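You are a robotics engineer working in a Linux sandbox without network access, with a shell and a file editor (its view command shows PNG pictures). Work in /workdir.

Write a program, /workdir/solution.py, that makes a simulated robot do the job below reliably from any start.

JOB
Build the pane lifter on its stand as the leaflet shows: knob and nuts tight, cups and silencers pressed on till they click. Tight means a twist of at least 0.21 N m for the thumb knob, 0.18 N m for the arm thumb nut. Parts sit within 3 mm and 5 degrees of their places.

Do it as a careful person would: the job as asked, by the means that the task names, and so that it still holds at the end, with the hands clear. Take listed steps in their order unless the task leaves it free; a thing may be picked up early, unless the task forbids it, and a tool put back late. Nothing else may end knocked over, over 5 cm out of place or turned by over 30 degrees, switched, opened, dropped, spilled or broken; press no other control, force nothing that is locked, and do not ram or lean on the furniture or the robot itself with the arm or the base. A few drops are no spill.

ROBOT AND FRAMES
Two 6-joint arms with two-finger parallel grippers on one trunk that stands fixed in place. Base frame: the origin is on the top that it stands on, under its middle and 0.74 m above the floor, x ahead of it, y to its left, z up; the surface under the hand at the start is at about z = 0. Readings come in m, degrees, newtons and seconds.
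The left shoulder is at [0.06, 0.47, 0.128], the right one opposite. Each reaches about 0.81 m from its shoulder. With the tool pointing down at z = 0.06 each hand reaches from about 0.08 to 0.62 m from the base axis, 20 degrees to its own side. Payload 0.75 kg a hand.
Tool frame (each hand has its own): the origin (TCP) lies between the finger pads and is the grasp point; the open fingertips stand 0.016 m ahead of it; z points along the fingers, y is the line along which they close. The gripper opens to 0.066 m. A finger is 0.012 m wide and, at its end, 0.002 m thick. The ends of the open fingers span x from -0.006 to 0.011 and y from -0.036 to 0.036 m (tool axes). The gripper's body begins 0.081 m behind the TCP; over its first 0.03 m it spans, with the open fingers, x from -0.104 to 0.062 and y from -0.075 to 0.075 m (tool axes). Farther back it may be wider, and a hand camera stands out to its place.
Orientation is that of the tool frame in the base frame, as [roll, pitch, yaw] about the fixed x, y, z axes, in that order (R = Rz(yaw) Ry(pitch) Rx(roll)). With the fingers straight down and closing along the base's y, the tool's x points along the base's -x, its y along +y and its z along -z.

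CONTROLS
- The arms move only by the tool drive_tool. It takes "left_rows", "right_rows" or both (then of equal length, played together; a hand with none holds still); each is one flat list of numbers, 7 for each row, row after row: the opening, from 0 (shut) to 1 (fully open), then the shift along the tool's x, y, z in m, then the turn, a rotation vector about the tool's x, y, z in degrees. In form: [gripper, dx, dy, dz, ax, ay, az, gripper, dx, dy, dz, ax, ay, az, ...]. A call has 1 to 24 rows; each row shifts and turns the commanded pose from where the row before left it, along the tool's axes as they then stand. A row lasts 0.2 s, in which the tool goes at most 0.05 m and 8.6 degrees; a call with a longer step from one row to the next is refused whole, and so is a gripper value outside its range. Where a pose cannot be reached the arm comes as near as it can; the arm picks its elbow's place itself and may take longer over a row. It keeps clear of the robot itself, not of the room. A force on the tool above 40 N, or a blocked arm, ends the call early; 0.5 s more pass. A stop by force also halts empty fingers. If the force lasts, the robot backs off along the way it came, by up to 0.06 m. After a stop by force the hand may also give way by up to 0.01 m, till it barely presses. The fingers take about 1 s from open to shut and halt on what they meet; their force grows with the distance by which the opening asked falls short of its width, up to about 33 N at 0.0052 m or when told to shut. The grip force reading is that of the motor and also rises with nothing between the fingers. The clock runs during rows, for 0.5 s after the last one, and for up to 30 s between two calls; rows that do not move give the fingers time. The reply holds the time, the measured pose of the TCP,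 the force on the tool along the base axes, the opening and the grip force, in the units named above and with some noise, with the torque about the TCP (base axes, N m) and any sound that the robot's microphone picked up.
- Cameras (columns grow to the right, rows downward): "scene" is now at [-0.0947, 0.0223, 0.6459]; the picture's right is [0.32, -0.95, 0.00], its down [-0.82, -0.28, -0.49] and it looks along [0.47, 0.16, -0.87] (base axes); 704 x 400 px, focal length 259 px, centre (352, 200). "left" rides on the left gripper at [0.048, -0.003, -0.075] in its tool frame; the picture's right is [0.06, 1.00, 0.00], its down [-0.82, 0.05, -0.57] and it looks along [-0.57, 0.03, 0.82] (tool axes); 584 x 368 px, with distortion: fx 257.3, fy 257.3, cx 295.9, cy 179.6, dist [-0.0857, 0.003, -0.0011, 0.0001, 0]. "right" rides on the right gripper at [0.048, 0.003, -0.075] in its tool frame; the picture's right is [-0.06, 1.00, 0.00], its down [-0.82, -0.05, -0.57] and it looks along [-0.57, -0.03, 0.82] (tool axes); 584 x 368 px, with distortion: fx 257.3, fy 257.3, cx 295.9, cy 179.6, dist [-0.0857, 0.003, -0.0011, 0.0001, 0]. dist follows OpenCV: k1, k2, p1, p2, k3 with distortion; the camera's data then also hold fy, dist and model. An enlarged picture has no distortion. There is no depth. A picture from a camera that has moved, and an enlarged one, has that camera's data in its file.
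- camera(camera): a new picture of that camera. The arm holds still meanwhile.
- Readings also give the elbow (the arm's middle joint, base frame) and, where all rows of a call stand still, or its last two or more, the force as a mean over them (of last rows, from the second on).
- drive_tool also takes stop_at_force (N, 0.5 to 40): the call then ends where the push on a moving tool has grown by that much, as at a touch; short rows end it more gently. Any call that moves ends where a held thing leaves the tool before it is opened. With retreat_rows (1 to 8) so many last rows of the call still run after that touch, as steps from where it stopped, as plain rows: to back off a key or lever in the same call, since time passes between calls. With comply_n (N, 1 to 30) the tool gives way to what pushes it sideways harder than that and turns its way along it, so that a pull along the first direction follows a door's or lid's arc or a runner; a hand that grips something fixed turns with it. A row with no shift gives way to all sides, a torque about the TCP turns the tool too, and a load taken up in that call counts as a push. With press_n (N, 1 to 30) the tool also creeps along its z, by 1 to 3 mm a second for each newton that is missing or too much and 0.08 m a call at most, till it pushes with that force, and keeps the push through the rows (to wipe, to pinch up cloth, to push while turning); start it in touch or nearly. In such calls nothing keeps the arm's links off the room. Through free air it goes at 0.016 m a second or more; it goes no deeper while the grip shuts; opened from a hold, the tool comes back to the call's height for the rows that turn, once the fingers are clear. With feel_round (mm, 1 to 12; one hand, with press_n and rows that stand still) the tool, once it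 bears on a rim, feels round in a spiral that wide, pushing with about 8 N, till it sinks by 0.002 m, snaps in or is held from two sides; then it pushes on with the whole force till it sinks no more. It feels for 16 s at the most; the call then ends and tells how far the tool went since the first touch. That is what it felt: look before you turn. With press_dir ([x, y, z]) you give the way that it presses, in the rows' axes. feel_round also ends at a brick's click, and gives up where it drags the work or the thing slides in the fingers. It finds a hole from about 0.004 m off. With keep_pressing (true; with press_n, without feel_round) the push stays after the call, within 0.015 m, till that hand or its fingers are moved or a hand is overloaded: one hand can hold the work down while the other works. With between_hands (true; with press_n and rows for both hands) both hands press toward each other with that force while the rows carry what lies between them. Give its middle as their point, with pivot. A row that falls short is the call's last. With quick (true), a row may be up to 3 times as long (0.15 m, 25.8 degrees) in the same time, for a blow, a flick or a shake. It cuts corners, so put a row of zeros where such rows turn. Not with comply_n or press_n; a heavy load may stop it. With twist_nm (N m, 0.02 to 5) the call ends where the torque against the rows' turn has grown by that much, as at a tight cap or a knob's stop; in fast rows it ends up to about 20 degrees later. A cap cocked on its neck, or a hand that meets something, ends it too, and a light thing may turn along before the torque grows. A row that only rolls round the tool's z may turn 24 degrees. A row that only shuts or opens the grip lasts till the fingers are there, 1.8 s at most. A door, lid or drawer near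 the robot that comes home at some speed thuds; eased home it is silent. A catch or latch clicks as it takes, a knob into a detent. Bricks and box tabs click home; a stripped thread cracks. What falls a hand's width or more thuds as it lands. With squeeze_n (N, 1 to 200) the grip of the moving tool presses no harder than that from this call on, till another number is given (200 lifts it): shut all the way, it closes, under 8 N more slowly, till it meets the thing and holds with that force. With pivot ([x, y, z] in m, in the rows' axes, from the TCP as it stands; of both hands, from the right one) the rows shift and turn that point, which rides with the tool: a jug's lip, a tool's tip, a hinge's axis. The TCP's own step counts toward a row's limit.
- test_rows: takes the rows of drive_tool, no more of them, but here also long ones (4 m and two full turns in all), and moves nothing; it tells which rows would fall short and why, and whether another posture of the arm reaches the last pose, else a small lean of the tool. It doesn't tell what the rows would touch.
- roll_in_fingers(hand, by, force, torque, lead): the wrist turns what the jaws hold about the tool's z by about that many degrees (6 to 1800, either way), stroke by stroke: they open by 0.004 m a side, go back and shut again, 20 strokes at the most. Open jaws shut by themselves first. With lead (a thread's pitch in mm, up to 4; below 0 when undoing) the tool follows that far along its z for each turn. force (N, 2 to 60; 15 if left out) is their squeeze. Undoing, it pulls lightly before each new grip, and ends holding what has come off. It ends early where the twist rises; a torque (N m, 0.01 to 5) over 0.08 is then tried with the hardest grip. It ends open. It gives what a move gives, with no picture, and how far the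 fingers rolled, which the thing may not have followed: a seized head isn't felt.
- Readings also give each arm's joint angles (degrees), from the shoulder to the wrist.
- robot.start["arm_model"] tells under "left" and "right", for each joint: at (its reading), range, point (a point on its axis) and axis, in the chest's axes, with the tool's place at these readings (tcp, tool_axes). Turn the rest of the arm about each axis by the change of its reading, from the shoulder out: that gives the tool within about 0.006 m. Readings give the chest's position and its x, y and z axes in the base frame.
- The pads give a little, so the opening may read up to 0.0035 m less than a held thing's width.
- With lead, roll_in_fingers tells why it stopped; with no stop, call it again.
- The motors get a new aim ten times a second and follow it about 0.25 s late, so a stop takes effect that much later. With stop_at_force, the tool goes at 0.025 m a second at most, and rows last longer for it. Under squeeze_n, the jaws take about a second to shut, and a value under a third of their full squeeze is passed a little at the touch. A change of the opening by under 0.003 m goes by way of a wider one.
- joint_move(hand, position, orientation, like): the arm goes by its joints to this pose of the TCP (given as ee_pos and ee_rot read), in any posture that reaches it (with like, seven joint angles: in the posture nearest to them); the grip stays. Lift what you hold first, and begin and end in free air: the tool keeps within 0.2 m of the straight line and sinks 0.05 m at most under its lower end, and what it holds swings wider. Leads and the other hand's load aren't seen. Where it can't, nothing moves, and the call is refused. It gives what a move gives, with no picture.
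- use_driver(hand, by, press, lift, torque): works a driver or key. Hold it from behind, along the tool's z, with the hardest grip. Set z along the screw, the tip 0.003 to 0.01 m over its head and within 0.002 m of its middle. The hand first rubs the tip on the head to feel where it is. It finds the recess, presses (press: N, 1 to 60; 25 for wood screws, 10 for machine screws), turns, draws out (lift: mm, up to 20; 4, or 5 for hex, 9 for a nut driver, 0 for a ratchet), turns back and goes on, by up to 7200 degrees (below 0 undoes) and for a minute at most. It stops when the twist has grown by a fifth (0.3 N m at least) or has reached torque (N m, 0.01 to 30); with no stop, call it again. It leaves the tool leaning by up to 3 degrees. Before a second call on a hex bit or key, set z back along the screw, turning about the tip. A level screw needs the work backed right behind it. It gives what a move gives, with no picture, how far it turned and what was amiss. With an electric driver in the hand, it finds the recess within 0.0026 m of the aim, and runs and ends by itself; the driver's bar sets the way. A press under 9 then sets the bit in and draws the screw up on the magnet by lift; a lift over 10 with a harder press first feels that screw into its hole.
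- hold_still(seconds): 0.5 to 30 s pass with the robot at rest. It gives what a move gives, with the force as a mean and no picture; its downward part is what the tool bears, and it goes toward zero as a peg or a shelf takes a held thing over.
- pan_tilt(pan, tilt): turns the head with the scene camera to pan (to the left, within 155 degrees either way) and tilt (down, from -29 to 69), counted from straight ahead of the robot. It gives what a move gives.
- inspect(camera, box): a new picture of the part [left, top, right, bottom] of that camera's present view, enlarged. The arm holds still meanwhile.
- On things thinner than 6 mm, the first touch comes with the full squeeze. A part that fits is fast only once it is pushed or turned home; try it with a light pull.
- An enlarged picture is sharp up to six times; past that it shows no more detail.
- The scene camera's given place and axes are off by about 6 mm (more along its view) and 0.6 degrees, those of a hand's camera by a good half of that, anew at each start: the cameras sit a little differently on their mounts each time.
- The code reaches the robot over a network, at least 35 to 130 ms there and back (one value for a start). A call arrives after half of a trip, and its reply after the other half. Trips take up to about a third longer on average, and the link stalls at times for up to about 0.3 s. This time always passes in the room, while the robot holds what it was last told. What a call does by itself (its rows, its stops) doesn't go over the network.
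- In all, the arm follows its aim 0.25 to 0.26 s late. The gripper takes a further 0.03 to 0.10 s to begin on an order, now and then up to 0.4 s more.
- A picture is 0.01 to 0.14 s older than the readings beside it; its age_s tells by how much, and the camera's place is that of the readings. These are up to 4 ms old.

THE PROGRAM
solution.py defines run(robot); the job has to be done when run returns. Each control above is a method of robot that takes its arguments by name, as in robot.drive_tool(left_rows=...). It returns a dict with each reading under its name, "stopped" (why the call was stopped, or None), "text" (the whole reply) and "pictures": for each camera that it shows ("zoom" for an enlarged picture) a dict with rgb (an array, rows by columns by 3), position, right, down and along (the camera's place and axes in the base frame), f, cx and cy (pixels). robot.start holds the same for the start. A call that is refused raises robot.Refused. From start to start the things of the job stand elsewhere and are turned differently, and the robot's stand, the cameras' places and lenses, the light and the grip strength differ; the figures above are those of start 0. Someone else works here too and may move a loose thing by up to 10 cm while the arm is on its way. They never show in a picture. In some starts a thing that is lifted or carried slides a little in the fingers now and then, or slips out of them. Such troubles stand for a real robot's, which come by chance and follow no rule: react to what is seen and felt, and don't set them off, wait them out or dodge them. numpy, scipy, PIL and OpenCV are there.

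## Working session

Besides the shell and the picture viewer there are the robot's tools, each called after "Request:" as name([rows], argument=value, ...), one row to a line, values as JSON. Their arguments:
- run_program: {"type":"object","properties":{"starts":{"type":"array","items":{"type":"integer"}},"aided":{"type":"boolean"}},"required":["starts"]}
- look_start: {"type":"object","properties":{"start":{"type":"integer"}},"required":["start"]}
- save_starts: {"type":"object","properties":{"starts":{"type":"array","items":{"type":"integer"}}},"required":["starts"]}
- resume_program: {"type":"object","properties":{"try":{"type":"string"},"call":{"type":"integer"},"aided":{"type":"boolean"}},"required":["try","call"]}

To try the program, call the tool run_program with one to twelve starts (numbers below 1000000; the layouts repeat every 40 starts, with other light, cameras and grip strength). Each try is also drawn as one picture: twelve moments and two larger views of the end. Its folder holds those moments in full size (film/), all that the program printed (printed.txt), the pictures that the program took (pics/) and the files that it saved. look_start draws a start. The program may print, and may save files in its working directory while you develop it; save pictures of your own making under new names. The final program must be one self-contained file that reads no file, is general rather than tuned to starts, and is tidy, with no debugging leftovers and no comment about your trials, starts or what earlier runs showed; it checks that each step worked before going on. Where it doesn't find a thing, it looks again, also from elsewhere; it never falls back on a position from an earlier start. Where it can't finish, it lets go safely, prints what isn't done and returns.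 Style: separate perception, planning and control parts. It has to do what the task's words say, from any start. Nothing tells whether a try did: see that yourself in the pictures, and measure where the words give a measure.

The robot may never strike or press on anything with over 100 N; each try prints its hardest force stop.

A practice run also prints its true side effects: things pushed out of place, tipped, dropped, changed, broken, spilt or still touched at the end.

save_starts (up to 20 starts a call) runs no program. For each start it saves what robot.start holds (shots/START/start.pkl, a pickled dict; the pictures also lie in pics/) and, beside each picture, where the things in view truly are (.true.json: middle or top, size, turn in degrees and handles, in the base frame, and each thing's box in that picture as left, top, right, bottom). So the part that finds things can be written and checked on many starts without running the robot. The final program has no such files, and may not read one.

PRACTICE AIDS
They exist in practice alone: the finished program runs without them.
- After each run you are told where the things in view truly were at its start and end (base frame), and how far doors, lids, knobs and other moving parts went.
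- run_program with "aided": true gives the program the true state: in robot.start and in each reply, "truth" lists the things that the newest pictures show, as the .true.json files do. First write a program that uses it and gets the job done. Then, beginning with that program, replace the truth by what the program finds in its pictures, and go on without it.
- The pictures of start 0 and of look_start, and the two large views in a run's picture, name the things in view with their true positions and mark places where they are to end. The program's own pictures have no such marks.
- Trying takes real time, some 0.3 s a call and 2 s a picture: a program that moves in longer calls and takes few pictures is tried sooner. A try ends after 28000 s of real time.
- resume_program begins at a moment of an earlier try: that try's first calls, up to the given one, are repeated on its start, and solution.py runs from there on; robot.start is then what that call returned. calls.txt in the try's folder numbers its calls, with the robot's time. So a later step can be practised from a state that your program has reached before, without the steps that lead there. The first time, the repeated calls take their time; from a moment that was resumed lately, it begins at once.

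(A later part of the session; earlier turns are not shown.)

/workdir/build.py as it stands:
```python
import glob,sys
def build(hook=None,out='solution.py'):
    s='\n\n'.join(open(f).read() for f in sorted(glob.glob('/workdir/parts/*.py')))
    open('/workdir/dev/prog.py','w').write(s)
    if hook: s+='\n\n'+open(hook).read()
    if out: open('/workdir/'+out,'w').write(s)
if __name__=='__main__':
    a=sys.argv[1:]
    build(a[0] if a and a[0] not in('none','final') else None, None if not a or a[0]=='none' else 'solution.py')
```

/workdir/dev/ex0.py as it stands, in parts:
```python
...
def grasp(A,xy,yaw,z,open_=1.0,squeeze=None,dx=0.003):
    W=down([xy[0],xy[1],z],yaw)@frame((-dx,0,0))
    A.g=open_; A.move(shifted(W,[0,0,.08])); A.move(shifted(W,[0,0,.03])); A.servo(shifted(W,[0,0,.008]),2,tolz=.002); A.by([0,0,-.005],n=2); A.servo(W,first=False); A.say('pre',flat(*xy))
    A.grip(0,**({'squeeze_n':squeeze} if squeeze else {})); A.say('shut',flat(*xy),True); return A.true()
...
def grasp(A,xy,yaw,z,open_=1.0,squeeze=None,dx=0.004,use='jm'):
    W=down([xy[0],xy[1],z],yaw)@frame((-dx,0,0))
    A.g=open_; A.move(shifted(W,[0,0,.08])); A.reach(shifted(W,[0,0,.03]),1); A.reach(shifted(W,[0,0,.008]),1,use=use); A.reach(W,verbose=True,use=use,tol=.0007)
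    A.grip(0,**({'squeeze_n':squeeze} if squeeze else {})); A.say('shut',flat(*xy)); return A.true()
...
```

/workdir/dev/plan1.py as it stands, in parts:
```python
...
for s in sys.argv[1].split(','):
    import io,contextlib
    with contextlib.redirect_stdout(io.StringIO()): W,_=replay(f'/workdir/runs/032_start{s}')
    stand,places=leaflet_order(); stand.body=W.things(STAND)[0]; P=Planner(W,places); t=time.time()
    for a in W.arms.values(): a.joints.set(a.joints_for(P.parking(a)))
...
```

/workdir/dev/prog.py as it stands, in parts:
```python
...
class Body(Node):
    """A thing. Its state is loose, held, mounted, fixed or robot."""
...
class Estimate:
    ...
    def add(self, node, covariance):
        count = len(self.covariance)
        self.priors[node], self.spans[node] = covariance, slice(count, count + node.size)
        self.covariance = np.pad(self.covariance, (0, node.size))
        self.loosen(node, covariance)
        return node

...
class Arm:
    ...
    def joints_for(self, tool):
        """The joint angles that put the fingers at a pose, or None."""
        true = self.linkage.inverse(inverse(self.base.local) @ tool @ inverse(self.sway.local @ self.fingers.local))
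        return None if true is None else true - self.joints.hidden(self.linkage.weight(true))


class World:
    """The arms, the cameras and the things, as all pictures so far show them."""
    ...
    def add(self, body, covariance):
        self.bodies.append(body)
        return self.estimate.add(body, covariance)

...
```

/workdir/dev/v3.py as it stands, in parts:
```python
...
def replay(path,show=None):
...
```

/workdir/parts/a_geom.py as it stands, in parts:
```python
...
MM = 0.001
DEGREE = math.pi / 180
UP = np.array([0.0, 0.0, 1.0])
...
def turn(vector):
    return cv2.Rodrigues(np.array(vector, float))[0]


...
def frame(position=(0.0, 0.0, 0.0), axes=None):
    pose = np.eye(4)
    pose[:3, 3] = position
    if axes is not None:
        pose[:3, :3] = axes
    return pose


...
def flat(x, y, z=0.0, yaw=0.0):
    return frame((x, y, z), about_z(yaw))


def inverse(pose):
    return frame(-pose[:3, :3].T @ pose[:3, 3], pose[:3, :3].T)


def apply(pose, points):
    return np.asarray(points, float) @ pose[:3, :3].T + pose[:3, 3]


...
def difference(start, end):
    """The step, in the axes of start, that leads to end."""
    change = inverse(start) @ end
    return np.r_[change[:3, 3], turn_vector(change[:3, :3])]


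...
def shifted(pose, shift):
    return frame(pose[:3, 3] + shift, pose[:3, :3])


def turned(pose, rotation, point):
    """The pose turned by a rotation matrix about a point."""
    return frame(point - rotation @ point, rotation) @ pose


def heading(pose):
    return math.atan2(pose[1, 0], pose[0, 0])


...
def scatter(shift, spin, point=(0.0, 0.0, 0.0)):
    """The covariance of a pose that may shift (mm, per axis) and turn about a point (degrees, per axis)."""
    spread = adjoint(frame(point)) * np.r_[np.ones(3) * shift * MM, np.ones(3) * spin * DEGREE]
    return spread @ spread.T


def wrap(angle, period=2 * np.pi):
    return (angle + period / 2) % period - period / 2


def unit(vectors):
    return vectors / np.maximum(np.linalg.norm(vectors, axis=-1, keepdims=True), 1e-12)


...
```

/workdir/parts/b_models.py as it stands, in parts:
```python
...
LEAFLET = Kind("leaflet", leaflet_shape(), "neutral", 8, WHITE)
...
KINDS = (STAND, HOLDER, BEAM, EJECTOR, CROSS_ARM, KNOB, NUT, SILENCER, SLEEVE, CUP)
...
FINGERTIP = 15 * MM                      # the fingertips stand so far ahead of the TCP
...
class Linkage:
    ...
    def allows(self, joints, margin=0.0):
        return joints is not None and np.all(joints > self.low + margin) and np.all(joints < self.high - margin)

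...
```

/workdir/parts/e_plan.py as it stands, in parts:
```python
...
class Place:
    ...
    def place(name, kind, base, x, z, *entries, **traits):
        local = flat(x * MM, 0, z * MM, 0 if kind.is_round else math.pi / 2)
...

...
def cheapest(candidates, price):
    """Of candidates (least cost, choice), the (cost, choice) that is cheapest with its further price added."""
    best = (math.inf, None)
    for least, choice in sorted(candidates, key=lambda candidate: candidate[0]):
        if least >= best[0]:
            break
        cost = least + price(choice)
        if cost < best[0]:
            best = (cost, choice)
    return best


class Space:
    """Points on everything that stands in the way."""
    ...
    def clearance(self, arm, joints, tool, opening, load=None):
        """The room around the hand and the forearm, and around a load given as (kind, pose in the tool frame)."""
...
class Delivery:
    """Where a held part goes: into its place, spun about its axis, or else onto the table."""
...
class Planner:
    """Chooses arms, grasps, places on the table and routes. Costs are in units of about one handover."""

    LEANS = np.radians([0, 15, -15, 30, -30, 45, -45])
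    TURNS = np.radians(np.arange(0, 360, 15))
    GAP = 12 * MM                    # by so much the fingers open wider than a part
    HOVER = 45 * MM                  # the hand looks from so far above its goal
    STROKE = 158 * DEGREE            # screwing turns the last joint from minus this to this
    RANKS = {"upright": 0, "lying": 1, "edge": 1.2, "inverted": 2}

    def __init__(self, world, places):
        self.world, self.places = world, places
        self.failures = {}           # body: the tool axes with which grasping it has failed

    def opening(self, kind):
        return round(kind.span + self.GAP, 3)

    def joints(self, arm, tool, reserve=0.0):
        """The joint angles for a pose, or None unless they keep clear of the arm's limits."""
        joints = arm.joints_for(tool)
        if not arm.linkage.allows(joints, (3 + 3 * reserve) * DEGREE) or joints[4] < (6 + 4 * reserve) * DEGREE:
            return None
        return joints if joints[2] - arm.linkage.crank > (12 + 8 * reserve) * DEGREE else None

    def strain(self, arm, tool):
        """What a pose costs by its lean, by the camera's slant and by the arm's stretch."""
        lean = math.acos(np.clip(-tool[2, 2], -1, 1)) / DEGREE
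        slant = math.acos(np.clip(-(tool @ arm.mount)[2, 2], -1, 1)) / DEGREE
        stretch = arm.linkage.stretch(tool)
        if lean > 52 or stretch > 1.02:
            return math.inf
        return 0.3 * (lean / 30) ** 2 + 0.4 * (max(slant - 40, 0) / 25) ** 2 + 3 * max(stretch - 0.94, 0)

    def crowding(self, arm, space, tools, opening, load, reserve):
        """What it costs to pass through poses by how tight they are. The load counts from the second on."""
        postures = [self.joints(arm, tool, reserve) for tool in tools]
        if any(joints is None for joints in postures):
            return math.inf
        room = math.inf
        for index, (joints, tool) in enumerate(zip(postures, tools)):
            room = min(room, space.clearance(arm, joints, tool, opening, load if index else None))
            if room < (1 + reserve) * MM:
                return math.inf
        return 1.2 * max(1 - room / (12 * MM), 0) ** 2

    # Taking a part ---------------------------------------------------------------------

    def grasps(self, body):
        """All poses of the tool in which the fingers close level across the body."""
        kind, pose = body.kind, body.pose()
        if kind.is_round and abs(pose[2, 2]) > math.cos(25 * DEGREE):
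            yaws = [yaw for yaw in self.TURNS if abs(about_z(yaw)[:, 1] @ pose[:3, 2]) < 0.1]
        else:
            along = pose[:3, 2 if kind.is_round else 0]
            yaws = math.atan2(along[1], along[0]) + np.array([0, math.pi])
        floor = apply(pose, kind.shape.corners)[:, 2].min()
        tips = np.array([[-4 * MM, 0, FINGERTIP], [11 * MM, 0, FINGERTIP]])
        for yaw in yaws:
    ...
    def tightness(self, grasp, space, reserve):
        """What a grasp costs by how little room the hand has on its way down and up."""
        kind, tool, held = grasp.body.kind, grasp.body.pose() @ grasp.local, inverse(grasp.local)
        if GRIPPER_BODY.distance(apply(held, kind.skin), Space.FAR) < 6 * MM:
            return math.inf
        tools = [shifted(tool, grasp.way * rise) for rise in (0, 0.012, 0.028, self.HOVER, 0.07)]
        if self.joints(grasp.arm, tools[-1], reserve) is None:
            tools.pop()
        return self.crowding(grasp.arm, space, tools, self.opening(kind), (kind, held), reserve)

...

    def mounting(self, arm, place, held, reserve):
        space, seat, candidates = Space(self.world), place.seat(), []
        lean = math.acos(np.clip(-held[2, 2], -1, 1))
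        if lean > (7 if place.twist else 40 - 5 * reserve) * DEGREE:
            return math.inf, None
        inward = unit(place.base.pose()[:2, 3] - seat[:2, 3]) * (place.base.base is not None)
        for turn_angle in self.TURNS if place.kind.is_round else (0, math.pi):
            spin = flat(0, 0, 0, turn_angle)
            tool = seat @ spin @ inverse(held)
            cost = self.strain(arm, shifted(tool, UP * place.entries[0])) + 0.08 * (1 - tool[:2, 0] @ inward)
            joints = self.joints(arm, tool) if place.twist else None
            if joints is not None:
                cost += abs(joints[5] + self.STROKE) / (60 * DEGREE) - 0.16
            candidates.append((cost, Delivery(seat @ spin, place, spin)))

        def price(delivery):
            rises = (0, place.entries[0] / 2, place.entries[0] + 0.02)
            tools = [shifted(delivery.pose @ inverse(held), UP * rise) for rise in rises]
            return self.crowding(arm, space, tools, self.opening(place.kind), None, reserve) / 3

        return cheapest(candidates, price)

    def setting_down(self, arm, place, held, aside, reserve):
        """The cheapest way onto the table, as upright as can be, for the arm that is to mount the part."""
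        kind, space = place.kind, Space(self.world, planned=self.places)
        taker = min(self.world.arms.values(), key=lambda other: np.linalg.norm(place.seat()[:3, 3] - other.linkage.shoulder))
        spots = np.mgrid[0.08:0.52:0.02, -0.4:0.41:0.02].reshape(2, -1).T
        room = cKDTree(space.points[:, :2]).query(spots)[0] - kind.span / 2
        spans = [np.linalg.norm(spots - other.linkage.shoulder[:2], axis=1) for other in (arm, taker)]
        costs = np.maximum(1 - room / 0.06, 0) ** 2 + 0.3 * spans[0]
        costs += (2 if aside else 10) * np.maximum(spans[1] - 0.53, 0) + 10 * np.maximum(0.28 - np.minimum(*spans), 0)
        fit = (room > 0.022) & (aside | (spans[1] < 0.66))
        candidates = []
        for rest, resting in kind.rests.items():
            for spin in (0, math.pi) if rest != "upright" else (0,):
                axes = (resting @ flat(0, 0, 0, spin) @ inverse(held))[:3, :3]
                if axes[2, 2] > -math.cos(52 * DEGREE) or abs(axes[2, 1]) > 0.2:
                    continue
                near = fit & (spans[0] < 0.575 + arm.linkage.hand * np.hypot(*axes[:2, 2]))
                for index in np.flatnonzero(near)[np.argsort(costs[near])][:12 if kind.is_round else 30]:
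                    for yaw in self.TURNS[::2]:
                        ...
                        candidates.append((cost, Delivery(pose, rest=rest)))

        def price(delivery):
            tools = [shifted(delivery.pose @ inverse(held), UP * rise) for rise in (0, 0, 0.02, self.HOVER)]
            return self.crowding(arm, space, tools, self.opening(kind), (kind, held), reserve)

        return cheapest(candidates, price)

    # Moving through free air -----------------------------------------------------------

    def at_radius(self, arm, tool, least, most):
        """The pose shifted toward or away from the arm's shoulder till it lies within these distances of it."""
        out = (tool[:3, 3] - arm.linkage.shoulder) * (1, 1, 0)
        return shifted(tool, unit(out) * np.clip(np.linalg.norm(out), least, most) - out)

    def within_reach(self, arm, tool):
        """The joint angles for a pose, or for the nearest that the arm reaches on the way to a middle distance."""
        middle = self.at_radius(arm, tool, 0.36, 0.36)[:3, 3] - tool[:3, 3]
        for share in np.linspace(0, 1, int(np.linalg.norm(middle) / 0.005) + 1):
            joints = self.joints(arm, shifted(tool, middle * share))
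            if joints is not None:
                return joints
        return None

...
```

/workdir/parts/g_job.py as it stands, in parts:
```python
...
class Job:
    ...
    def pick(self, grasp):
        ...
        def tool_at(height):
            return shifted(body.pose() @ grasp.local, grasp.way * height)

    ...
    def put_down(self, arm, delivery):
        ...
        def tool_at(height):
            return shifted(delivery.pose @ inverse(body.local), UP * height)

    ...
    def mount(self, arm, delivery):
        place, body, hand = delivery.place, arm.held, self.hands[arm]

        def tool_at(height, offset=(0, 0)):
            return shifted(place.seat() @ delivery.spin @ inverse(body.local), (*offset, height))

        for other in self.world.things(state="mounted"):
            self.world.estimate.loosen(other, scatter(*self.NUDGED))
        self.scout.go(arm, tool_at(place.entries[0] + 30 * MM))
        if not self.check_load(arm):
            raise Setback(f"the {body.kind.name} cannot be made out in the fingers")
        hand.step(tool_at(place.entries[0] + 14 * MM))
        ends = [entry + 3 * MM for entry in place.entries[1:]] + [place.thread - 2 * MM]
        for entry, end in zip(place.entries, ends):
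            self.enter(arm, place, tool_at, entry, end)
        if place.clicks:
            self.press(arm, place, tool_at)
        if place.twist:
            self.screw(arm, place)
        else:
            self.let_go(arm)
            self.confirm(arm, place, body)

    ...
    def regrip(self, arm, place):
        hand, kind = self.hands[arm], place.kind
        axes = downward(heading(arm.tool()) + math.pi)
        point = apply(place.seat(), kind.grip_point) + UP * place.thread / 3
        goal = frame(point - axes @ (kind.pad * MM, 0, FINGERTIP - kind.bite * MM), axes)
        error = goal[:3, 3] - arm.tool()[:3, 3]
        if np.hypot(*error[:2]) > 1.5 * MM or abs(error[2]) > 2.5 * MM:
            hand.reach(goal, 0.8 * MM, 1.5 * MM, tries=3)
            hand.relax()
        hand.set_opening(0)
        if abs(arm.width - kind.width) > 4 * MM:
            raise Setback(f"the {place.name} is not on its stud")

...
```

```bash
cd /workdir && cat > dev/sub.py <<'E'
def sub(p,*pairs):
    p='/workdir/parts/'+p; s=open(p).read()
    for a,b in zip(pairs[::2],pairs[1::2]):
        assert a in s,a
        s=s.replace(a,b)
    open(p,'w').write(s)
def between(p,a,b,new):
    p='/workdir/parts/'+p; s=open(p).read(); i=s.index(a); j=s.index(b,i) if b else len(s)
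    open(p,'w').write(s[:i]+new+s[j:])
E
python3 - <<'E'
import sys; sys.path.insert(0,'/workdir/dev')
from sub import *
between('e_plan.py','    def joints(self','    # Taking a part','''    def joints(self, arm, tool, reserve=0.0):
        """The joint angles for a pose, or None unless they keep clear of the arm's limits."""
        joints = arm.joints_for(tool)
        if not arm.linkage.allows(joints, (3 + 3 * reserve) * DEGREE) or joints[4] < (6 + 4 * reserve) * DEGREE:
            return None
        return joints if joints[2] - arm.linkage.crank > (14 + 4 * reserve) * DEGREE else None

    def eased(self, arm, tool, most=12, reserve=0.0):
        """The pose, leaned outward about the fingertips by as few degrees as bring it within reach; else None."""
        tip = apply(tool, UP * FINGERTIP)
        axis = unit(np.cross(tip - arm.linkage.shoulder, UP))
        for lean in np.arange(0, most + 0.1, 0.5) if arm.linkage.stretch(tool) > 0.95 else (0,):
            pose = turned(tool, turn(axis * lean * DEGREE), tip)
            if arm.linkage.stretch(pose) < 1.01 and self.joints(arm, pose, reserve) is not None:
                return pose
        return None

    def strain(self, arm, tool, sight=1.0):
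        """What a pose costs by its lean, by the arm's stretch and, as far as sight matters, by the camera's slant."""
        lean = math.acos(max(min(-tool[2, 2], 1), -1)) / DEGREE
        slant = math.acos(max(min(-tool[2, :3] @ arm.mount[:3, 2], 1), -1)) / DEGREE
        stretch = arm.linkage.stretch(tool)
        if lean > 52 or stretch > 1.03:
            return math.inf
        return 0.3 * (lean / 30) ** 2 + 0.4 * sight * (max(slant - 40, 0) / 25) ** 2 + 3 * max(stretch - 0.94, 0)

    def crowding(self, arm, space, tools, opening, load, reserve):
        """What it costs to pass through poses by how tight they are. The load counts from the second on."""
        room = math.inf
        for index, tool in enumerate(tools):
            if tool is None:
                return math.inf
            room = min(room, space.clearance(arm, arm.joints_for(tool), tool, opening, load if index else None))
            if room < (1 + reserve) * MM:
                return math.inf
        return 1.2 * max(1 - room / (12 * MM), 0) ** 2

    def column(self, arm, tool, rises, reserve, way=UP, give=0):
        """Poses above one another. The lowest may be eased by `give` degrees, the higher ones by more."""
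        return (self.eased(arm, shifted(tool, way * rise), give + rise / (6 * MM), reserve) for rise in rises)

''')
sub('e_plan.py','''        tools = [shifted(tool, grasp.way * rise) for rise in (0, 0.012, 0.028, self.HOVER, 0.07)]
        if self.joints(grasp.arm, tools[-1], reserve) is None:
            tools.pop()
''','''        tools = self.column(grasp.arm, tool, (0, 0.012, 0.028, self.HOVER, 0.07), reserve, grasp.way, 1 - reserve)
''',
"(7 if place.twist else 40 - 5 * reserve)","(10 if place.twist else 52)",
"cost = self.strain(arm, shifted(tool, UP * place.entries[0])) + 0.08 * (1 - tool[:2, 0] @ inward)",
"cost = self.strain(arm, shifted(tool, UP * place.entries[0]), sight=2) + 0.08 * (1 - tool[:2, 0] @ inward)",
'''            joints = self.joints(arm, tool) if place.twist else None
            if joints is not None:
                cost += abs(joints[5] + self.STROKE) / (60 * DEGREE) - 0.16
''','''            if place.twist:
                roll = wrap(heading(frame(seat[:3, 3], np.eye(3)) ) )
''')
between('e_plan.py','    def mounting(self','    # Moving through free air','''    def mounting(self, arm, place, held, reserve):
        space, seat, candidates = Space(self.world), place.seat(), []
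        if place.twist and -held[2, 2] < math.cos(10 * DEGREE):
            return math.inf, None
        out = seat[:3, 3] - arm.linkage.shoulder
        for angle in self.TURNS if place.kind.is_round else (0, math.pi):
            spin = flat(0, 0, 0, angle)
            tool = seat @ spin @ inverse(held)
            cost = self.strain(arm, shifted(tool, UP * place.entries[0]), sight=2)
            if place.twist:          # the first stroke should be a whole one
                roll = wrap(math.atan2(out[1], out[0]) + math.pi - heading(tool))
                cost += max(abs(roll + self.STROKE) - 10 * DEGREE, 0) / (60 * DEGREE)
            else:                    # the camera should see what bears the part
                cost += 0.08 * (1 - tool[:2, 0] @ unit(place.base.pose()[:2, 3] - seat[:2, 3]))
            candidates.append((cost, Delivery(seat @ spin, place, spin)))

        def price(delivery):
            rises = (0, place.entries[0] / 2, place.entries[0], place.entries[0] + 0.02)
            tools = list(self.column(arm, delivery.pose @ inverse(held), rises, reserve, give=5 - reserve))
            if any(tool is None for tool in tools):
                return math.inf
            bent = np.linalg.norm(difference(delivery.pose @ inverse(held), tools[2])[3:]) / DEGREE
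            if bent > (6 if place.twist else 1.6) - reserve:
                return math.inf
            return 0.1 * bent + self.crowding(arm, space, tools, self.opening(place.kind), None, reserve) / 3

        return cheapest(candidates, price)

    def taker(self, place):
        """The arm that is best placed to mount a part."""
        return min(self.world.arms.values(), key=lambda arm: np.linalg.norm(place.seat()[:3, 3] - arm.linkage.shoulder))

    def setting_down(self, arm, place, held, aside, reserve):
        """The cheapest way onto the table, as upright as can be, for the arm that is to mount the part."""
        kind, space = place.kind, Space(self.world, planned=self.places if aside else ())
        spots = np.mgrid[0.08:0.52:0.02, -0.4:0.41:0.02].reshape(2, -1).T
        room = cKDTree(space.points[:, :2]).query(spots)[0] - kind.span / 2
        spans = [np.linalg.norm(spots - other.linkage.shoulder[:2], axis=1) for other in (arm, self.taker(place))]
        costs = np.maximum(1 - room / 0.06, 0) ** 2 + 0.3 * spans[0]
        costs += (2 if aside else 10) * np.maximum(spans[1] - 0.53, 0) + 10 * np.maximum(0.28 - np.minimum(*spans), 0)
        fit = (room > 0.02) & (aside | (spans[1] < 0.66))
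        candidates = []
        for rest, resting in kind.rests.items():
            for pose in [resting] + [resting @ flat(0, 0, 0, math.pi)] * (rest != "upright"):
                tool = pose @ inverse(held)
                if tool[2, 2] < -math.cos(52 * DEGREE) and abs(tool[2, 1]) < 0.2:
                    near = fit & (spans[0] < 0.575 + arm.linkage.hand * np.hypot(*tool[:2, 2]))
                    least = 1 + self.RANKS[rest] + self.strain(arm, shifted(tool, arm.linkage.shoulder), sight=0.2)
                    candidates += [(least + costs[index], (least, rest, spots[index], pose))
                                   for index in np.flatnonzero(near)[np.argsort(costs[near])][:40]]
        turns = {}

        def price(choice):
            least, rest, spot, pose = choice
            poses = [flat(*spot, 0, yaw) @ pose for yaw in self.TURNS[::2]]
            extras = [(1 + self.RANKS[rest] + self.strain(arm, pose @ inverse(held), sight=0.2) - least, pose) for pose in poses]
            cost, turns[id(choice)] = cheapest(extras, lambda pose: self.crowding(
                arm, space, self.column(arm, pose @ inverse(held), (0, 0, 0.02, self.HOVER), reserve),
                self.opening(kind), (kind, held), reserve))
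            return cost

        cost, choice = cheapest(candidates, price)
        return cost, choice and Delivery(turns[id(choice)], rest=choice[1])

''')
sub('e_plan.py','{"upright": 0, "lying": 1, "edge": 1.2, "inverted": 2}','{"upright": 0, "lying": 4, "edge": 4.5, "inverted": 8}      # what it costs to stand a part up from each rest',
'''        for share in np.linspace(0, 1, int(np.linalg.norm(middle) / 0.005) + 1):
            joints = self.joints(arm, shifted(tool, middle * share))
            if joints is not None:
                return joints
''','''        for share in np.linspace(0, 1, int(np.linalg.norm(middle) / 0.005) + 1):
            pose = self.eased(arm, shifted(tool, middle * share))
            if pose is not None:
                return arm.joints_for(pose)
''',
'''        if least >= best[0]:''','''        if least >= best[0] - 0.03:''')
sub('g_job.py','''            return shifted(body.pose() @ grasp.local, grasp.way * height)''','''            return self.planner.near(arm, shifted(body.pose() @ grasp.local, grasp.way * height))''',
'''            return shifted(delivery.pose @ inverse(body.local), UP * height)''','''            return self.planner.near(arm, shifted(delivery.pose @ inverse(body.local), UP * height))''',
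'''            return shifted(place.seat() @ delivery.spin @ inverse(body.local), (*offset, height))''','''            return self.planner.near(arm, shifted(place.seat() @ delivery.spin @ inverse(body.local), (*offset, height)))''',
"goal = frame(point - axes @ (kind.pad * MM, 0, FINGERTIP - kind.bite * MM), axes)","goal = self.planner.near(arm, frame(point - axes @ (kind.pad * MM, 0, FINGERTIP - kind.bite * MM), axes))")
sub('e_plan.py','''    def strain(self''','''    def near(self, arm, tool):
        """The pose, eased where it has to be."""
        pose = self.eased(arm, tool)
        return tool if pose is None else pose

    def strain(self''')
E
python3 build.py dev/hook.py
cat > dev/mkw.py <<'E'
from v3 import *
for s in sys.argv[1].split(','):
    W,_=replay(f'/workdir/runs/032_start{s}')
    pickle.dump([(b.kind.name,b.pose(),b.state,b.rest,b.score) for b in W.bodies if b.state!='robot'],open(f'/workdir/dev/w{s}.pkl','wb'))
E
python3 - <<'E'
s=open('/workdir/dev/plan1.py').read()
a=s.index("    import io"); b=s.index("    stand,places")
s=s[:a]+'''    W=World(pickle.load(open(f'/workdir/shots/{s}/start.pkl','rb')))
    for n,T,st,rest,sc in pickle.load(open(f'/workdir/dev/w{s}.pkl','rb')):
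        b=W.add(Body([k for k in KINDS+(LEAFLET,) if k.name==n][0],None,T,st,rest),scatter(1,1)); b.score=sc
'''+s[b:]
open('/workdir/dev/plan1.py','w').write(s)
E
export OMP_NUM_THREADS=1; python3 dev/mkw.py 0,6,8 > /tmp/a 2>&1 & python3 dev/mkw.py 11,15,18 >/tmp/b 2>&1; wait; grep hands /tmp/a /tmp/b | cut -c1-200;  python3 dev/plan1.py 8,11 > /tmp/a 2>&1 & python3 dev/plan1.py 15,18 >/tmp/b 2>&1; wait; cat /tmp/a /tmp/b
```

```text
/tmp/a:  hands 26.1s n15 err 12.1/15.0 minscore 1.20 miss suction cup [ 377. -208.]; false suction cup,upright 1.58 [ 436.  -374.8]
/tmp/a:  hands 18.5s n16 err 4.8/8.1 minscore 1.15 false suction cup,upright 1.54 [ 334.6 -319.6]
/tmp/a:  hands 17.0s n16 err 3.7/7.2 minscore 1.27 false suction cup,upright 1.62 [ 340.2 -136.2]
/tmp/b:  hands 18.7s n15 err 12.0/13.9 minscore 1.12 wrong cross arm->cross arm,lying 1.12 [187. 313.]; false suction cup,upright 1.52 [ 312.9 -458.2]
/tmp/b:  hands 18.5s n16 err 18.2/20.0 minscore 1.32 false suction cup,upright 1.59 [ 545.4 -268.3]
/tmp/b:  hands 17.9s n16 err 8.9/12.3 minscore 1.28 false suction cup,upright 1.56 [ 457.7 -402.3]
8 [314.   80.5]
ASIDE cup:l0>[10 10]up(1.1) bea:l0(0.3) eje:l0(0.0) kno:r0>[12 -4]up(1.1) kno:l0(0.0) arm:l0(0.3) arm:r0(0.3) nut:l0(0.0) nut:r0(0.0) sil:l30(0.5) sil:r45(0.9) sle:l0(0.0) sle:r30(0.6) sle:r0(0.1) sle:r0(0.0) cup:l0(0.0) cup:l0(0.0) cup:r0(0.1) cup:r0(0.0) 
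  t 94.74951267242432
11 [251.4  23.6]
bea:l0(0.3) eje:l0(0.1) kno:r0(0.0) arm:l0(0.3) NOGRASP right cross arm
FAIL right cross arm
nut:l0(0.0) nut:r0(0.0) sil:l0(0.1) sil:r0(0.1) sle:r30(0.5) sle:r15(0.3) sle:r0(0.0) sle:r0(0.0) cup:r30(0.4) cup:r15(0.2) cup:r0(0.0) cup:r0(0.0) 
  t 65.66462564468384
15 [392.   83.9]
bea:l45/(0.9) eje:l0(0.1) kno:r0>[22  6]up(1.2) kno:l0(0.0) arm:l0(0.3) arm:l15(0.5) nut:r0>[22  6]up(1.2) nut:l0(0.0) nut:r0(0.1) sil:r30(0.8) sil:r15(0.3) sle:l0(0.0) sle:l0(0.0) sle:r15(0.4) sle:l15(0.1) cup:l0(0.0) cup:l0(0.0) cup:r15(0.3) cup:r0(0.0) 
  t 78.36711430549622
18 [ 414.3 -111.4]
ASIDE arm:l0>[12  4]up(1.1) bea:l0>[20  0]up(1.2) bea:r0(0.3) eje:l0>[20  0]up(1.2) eje:r0(0.1) kno:r0(0.0) arm:r15(0.4) arm:l0>[12  4]up(1.1) arm:r0(0.3) nut:r0(0.3) nut:r0(0.0) sil:r0(0.1) sil:r0(0.1) sle:r15(0.4) sle:r0(0.1) sle:r0(0.0) sle:r0(0.0) cup:r15(0.3) cup:r0(0.0) cup:r15(0.1) cup:r0(0.0) 
  t 85.55978035926819
```

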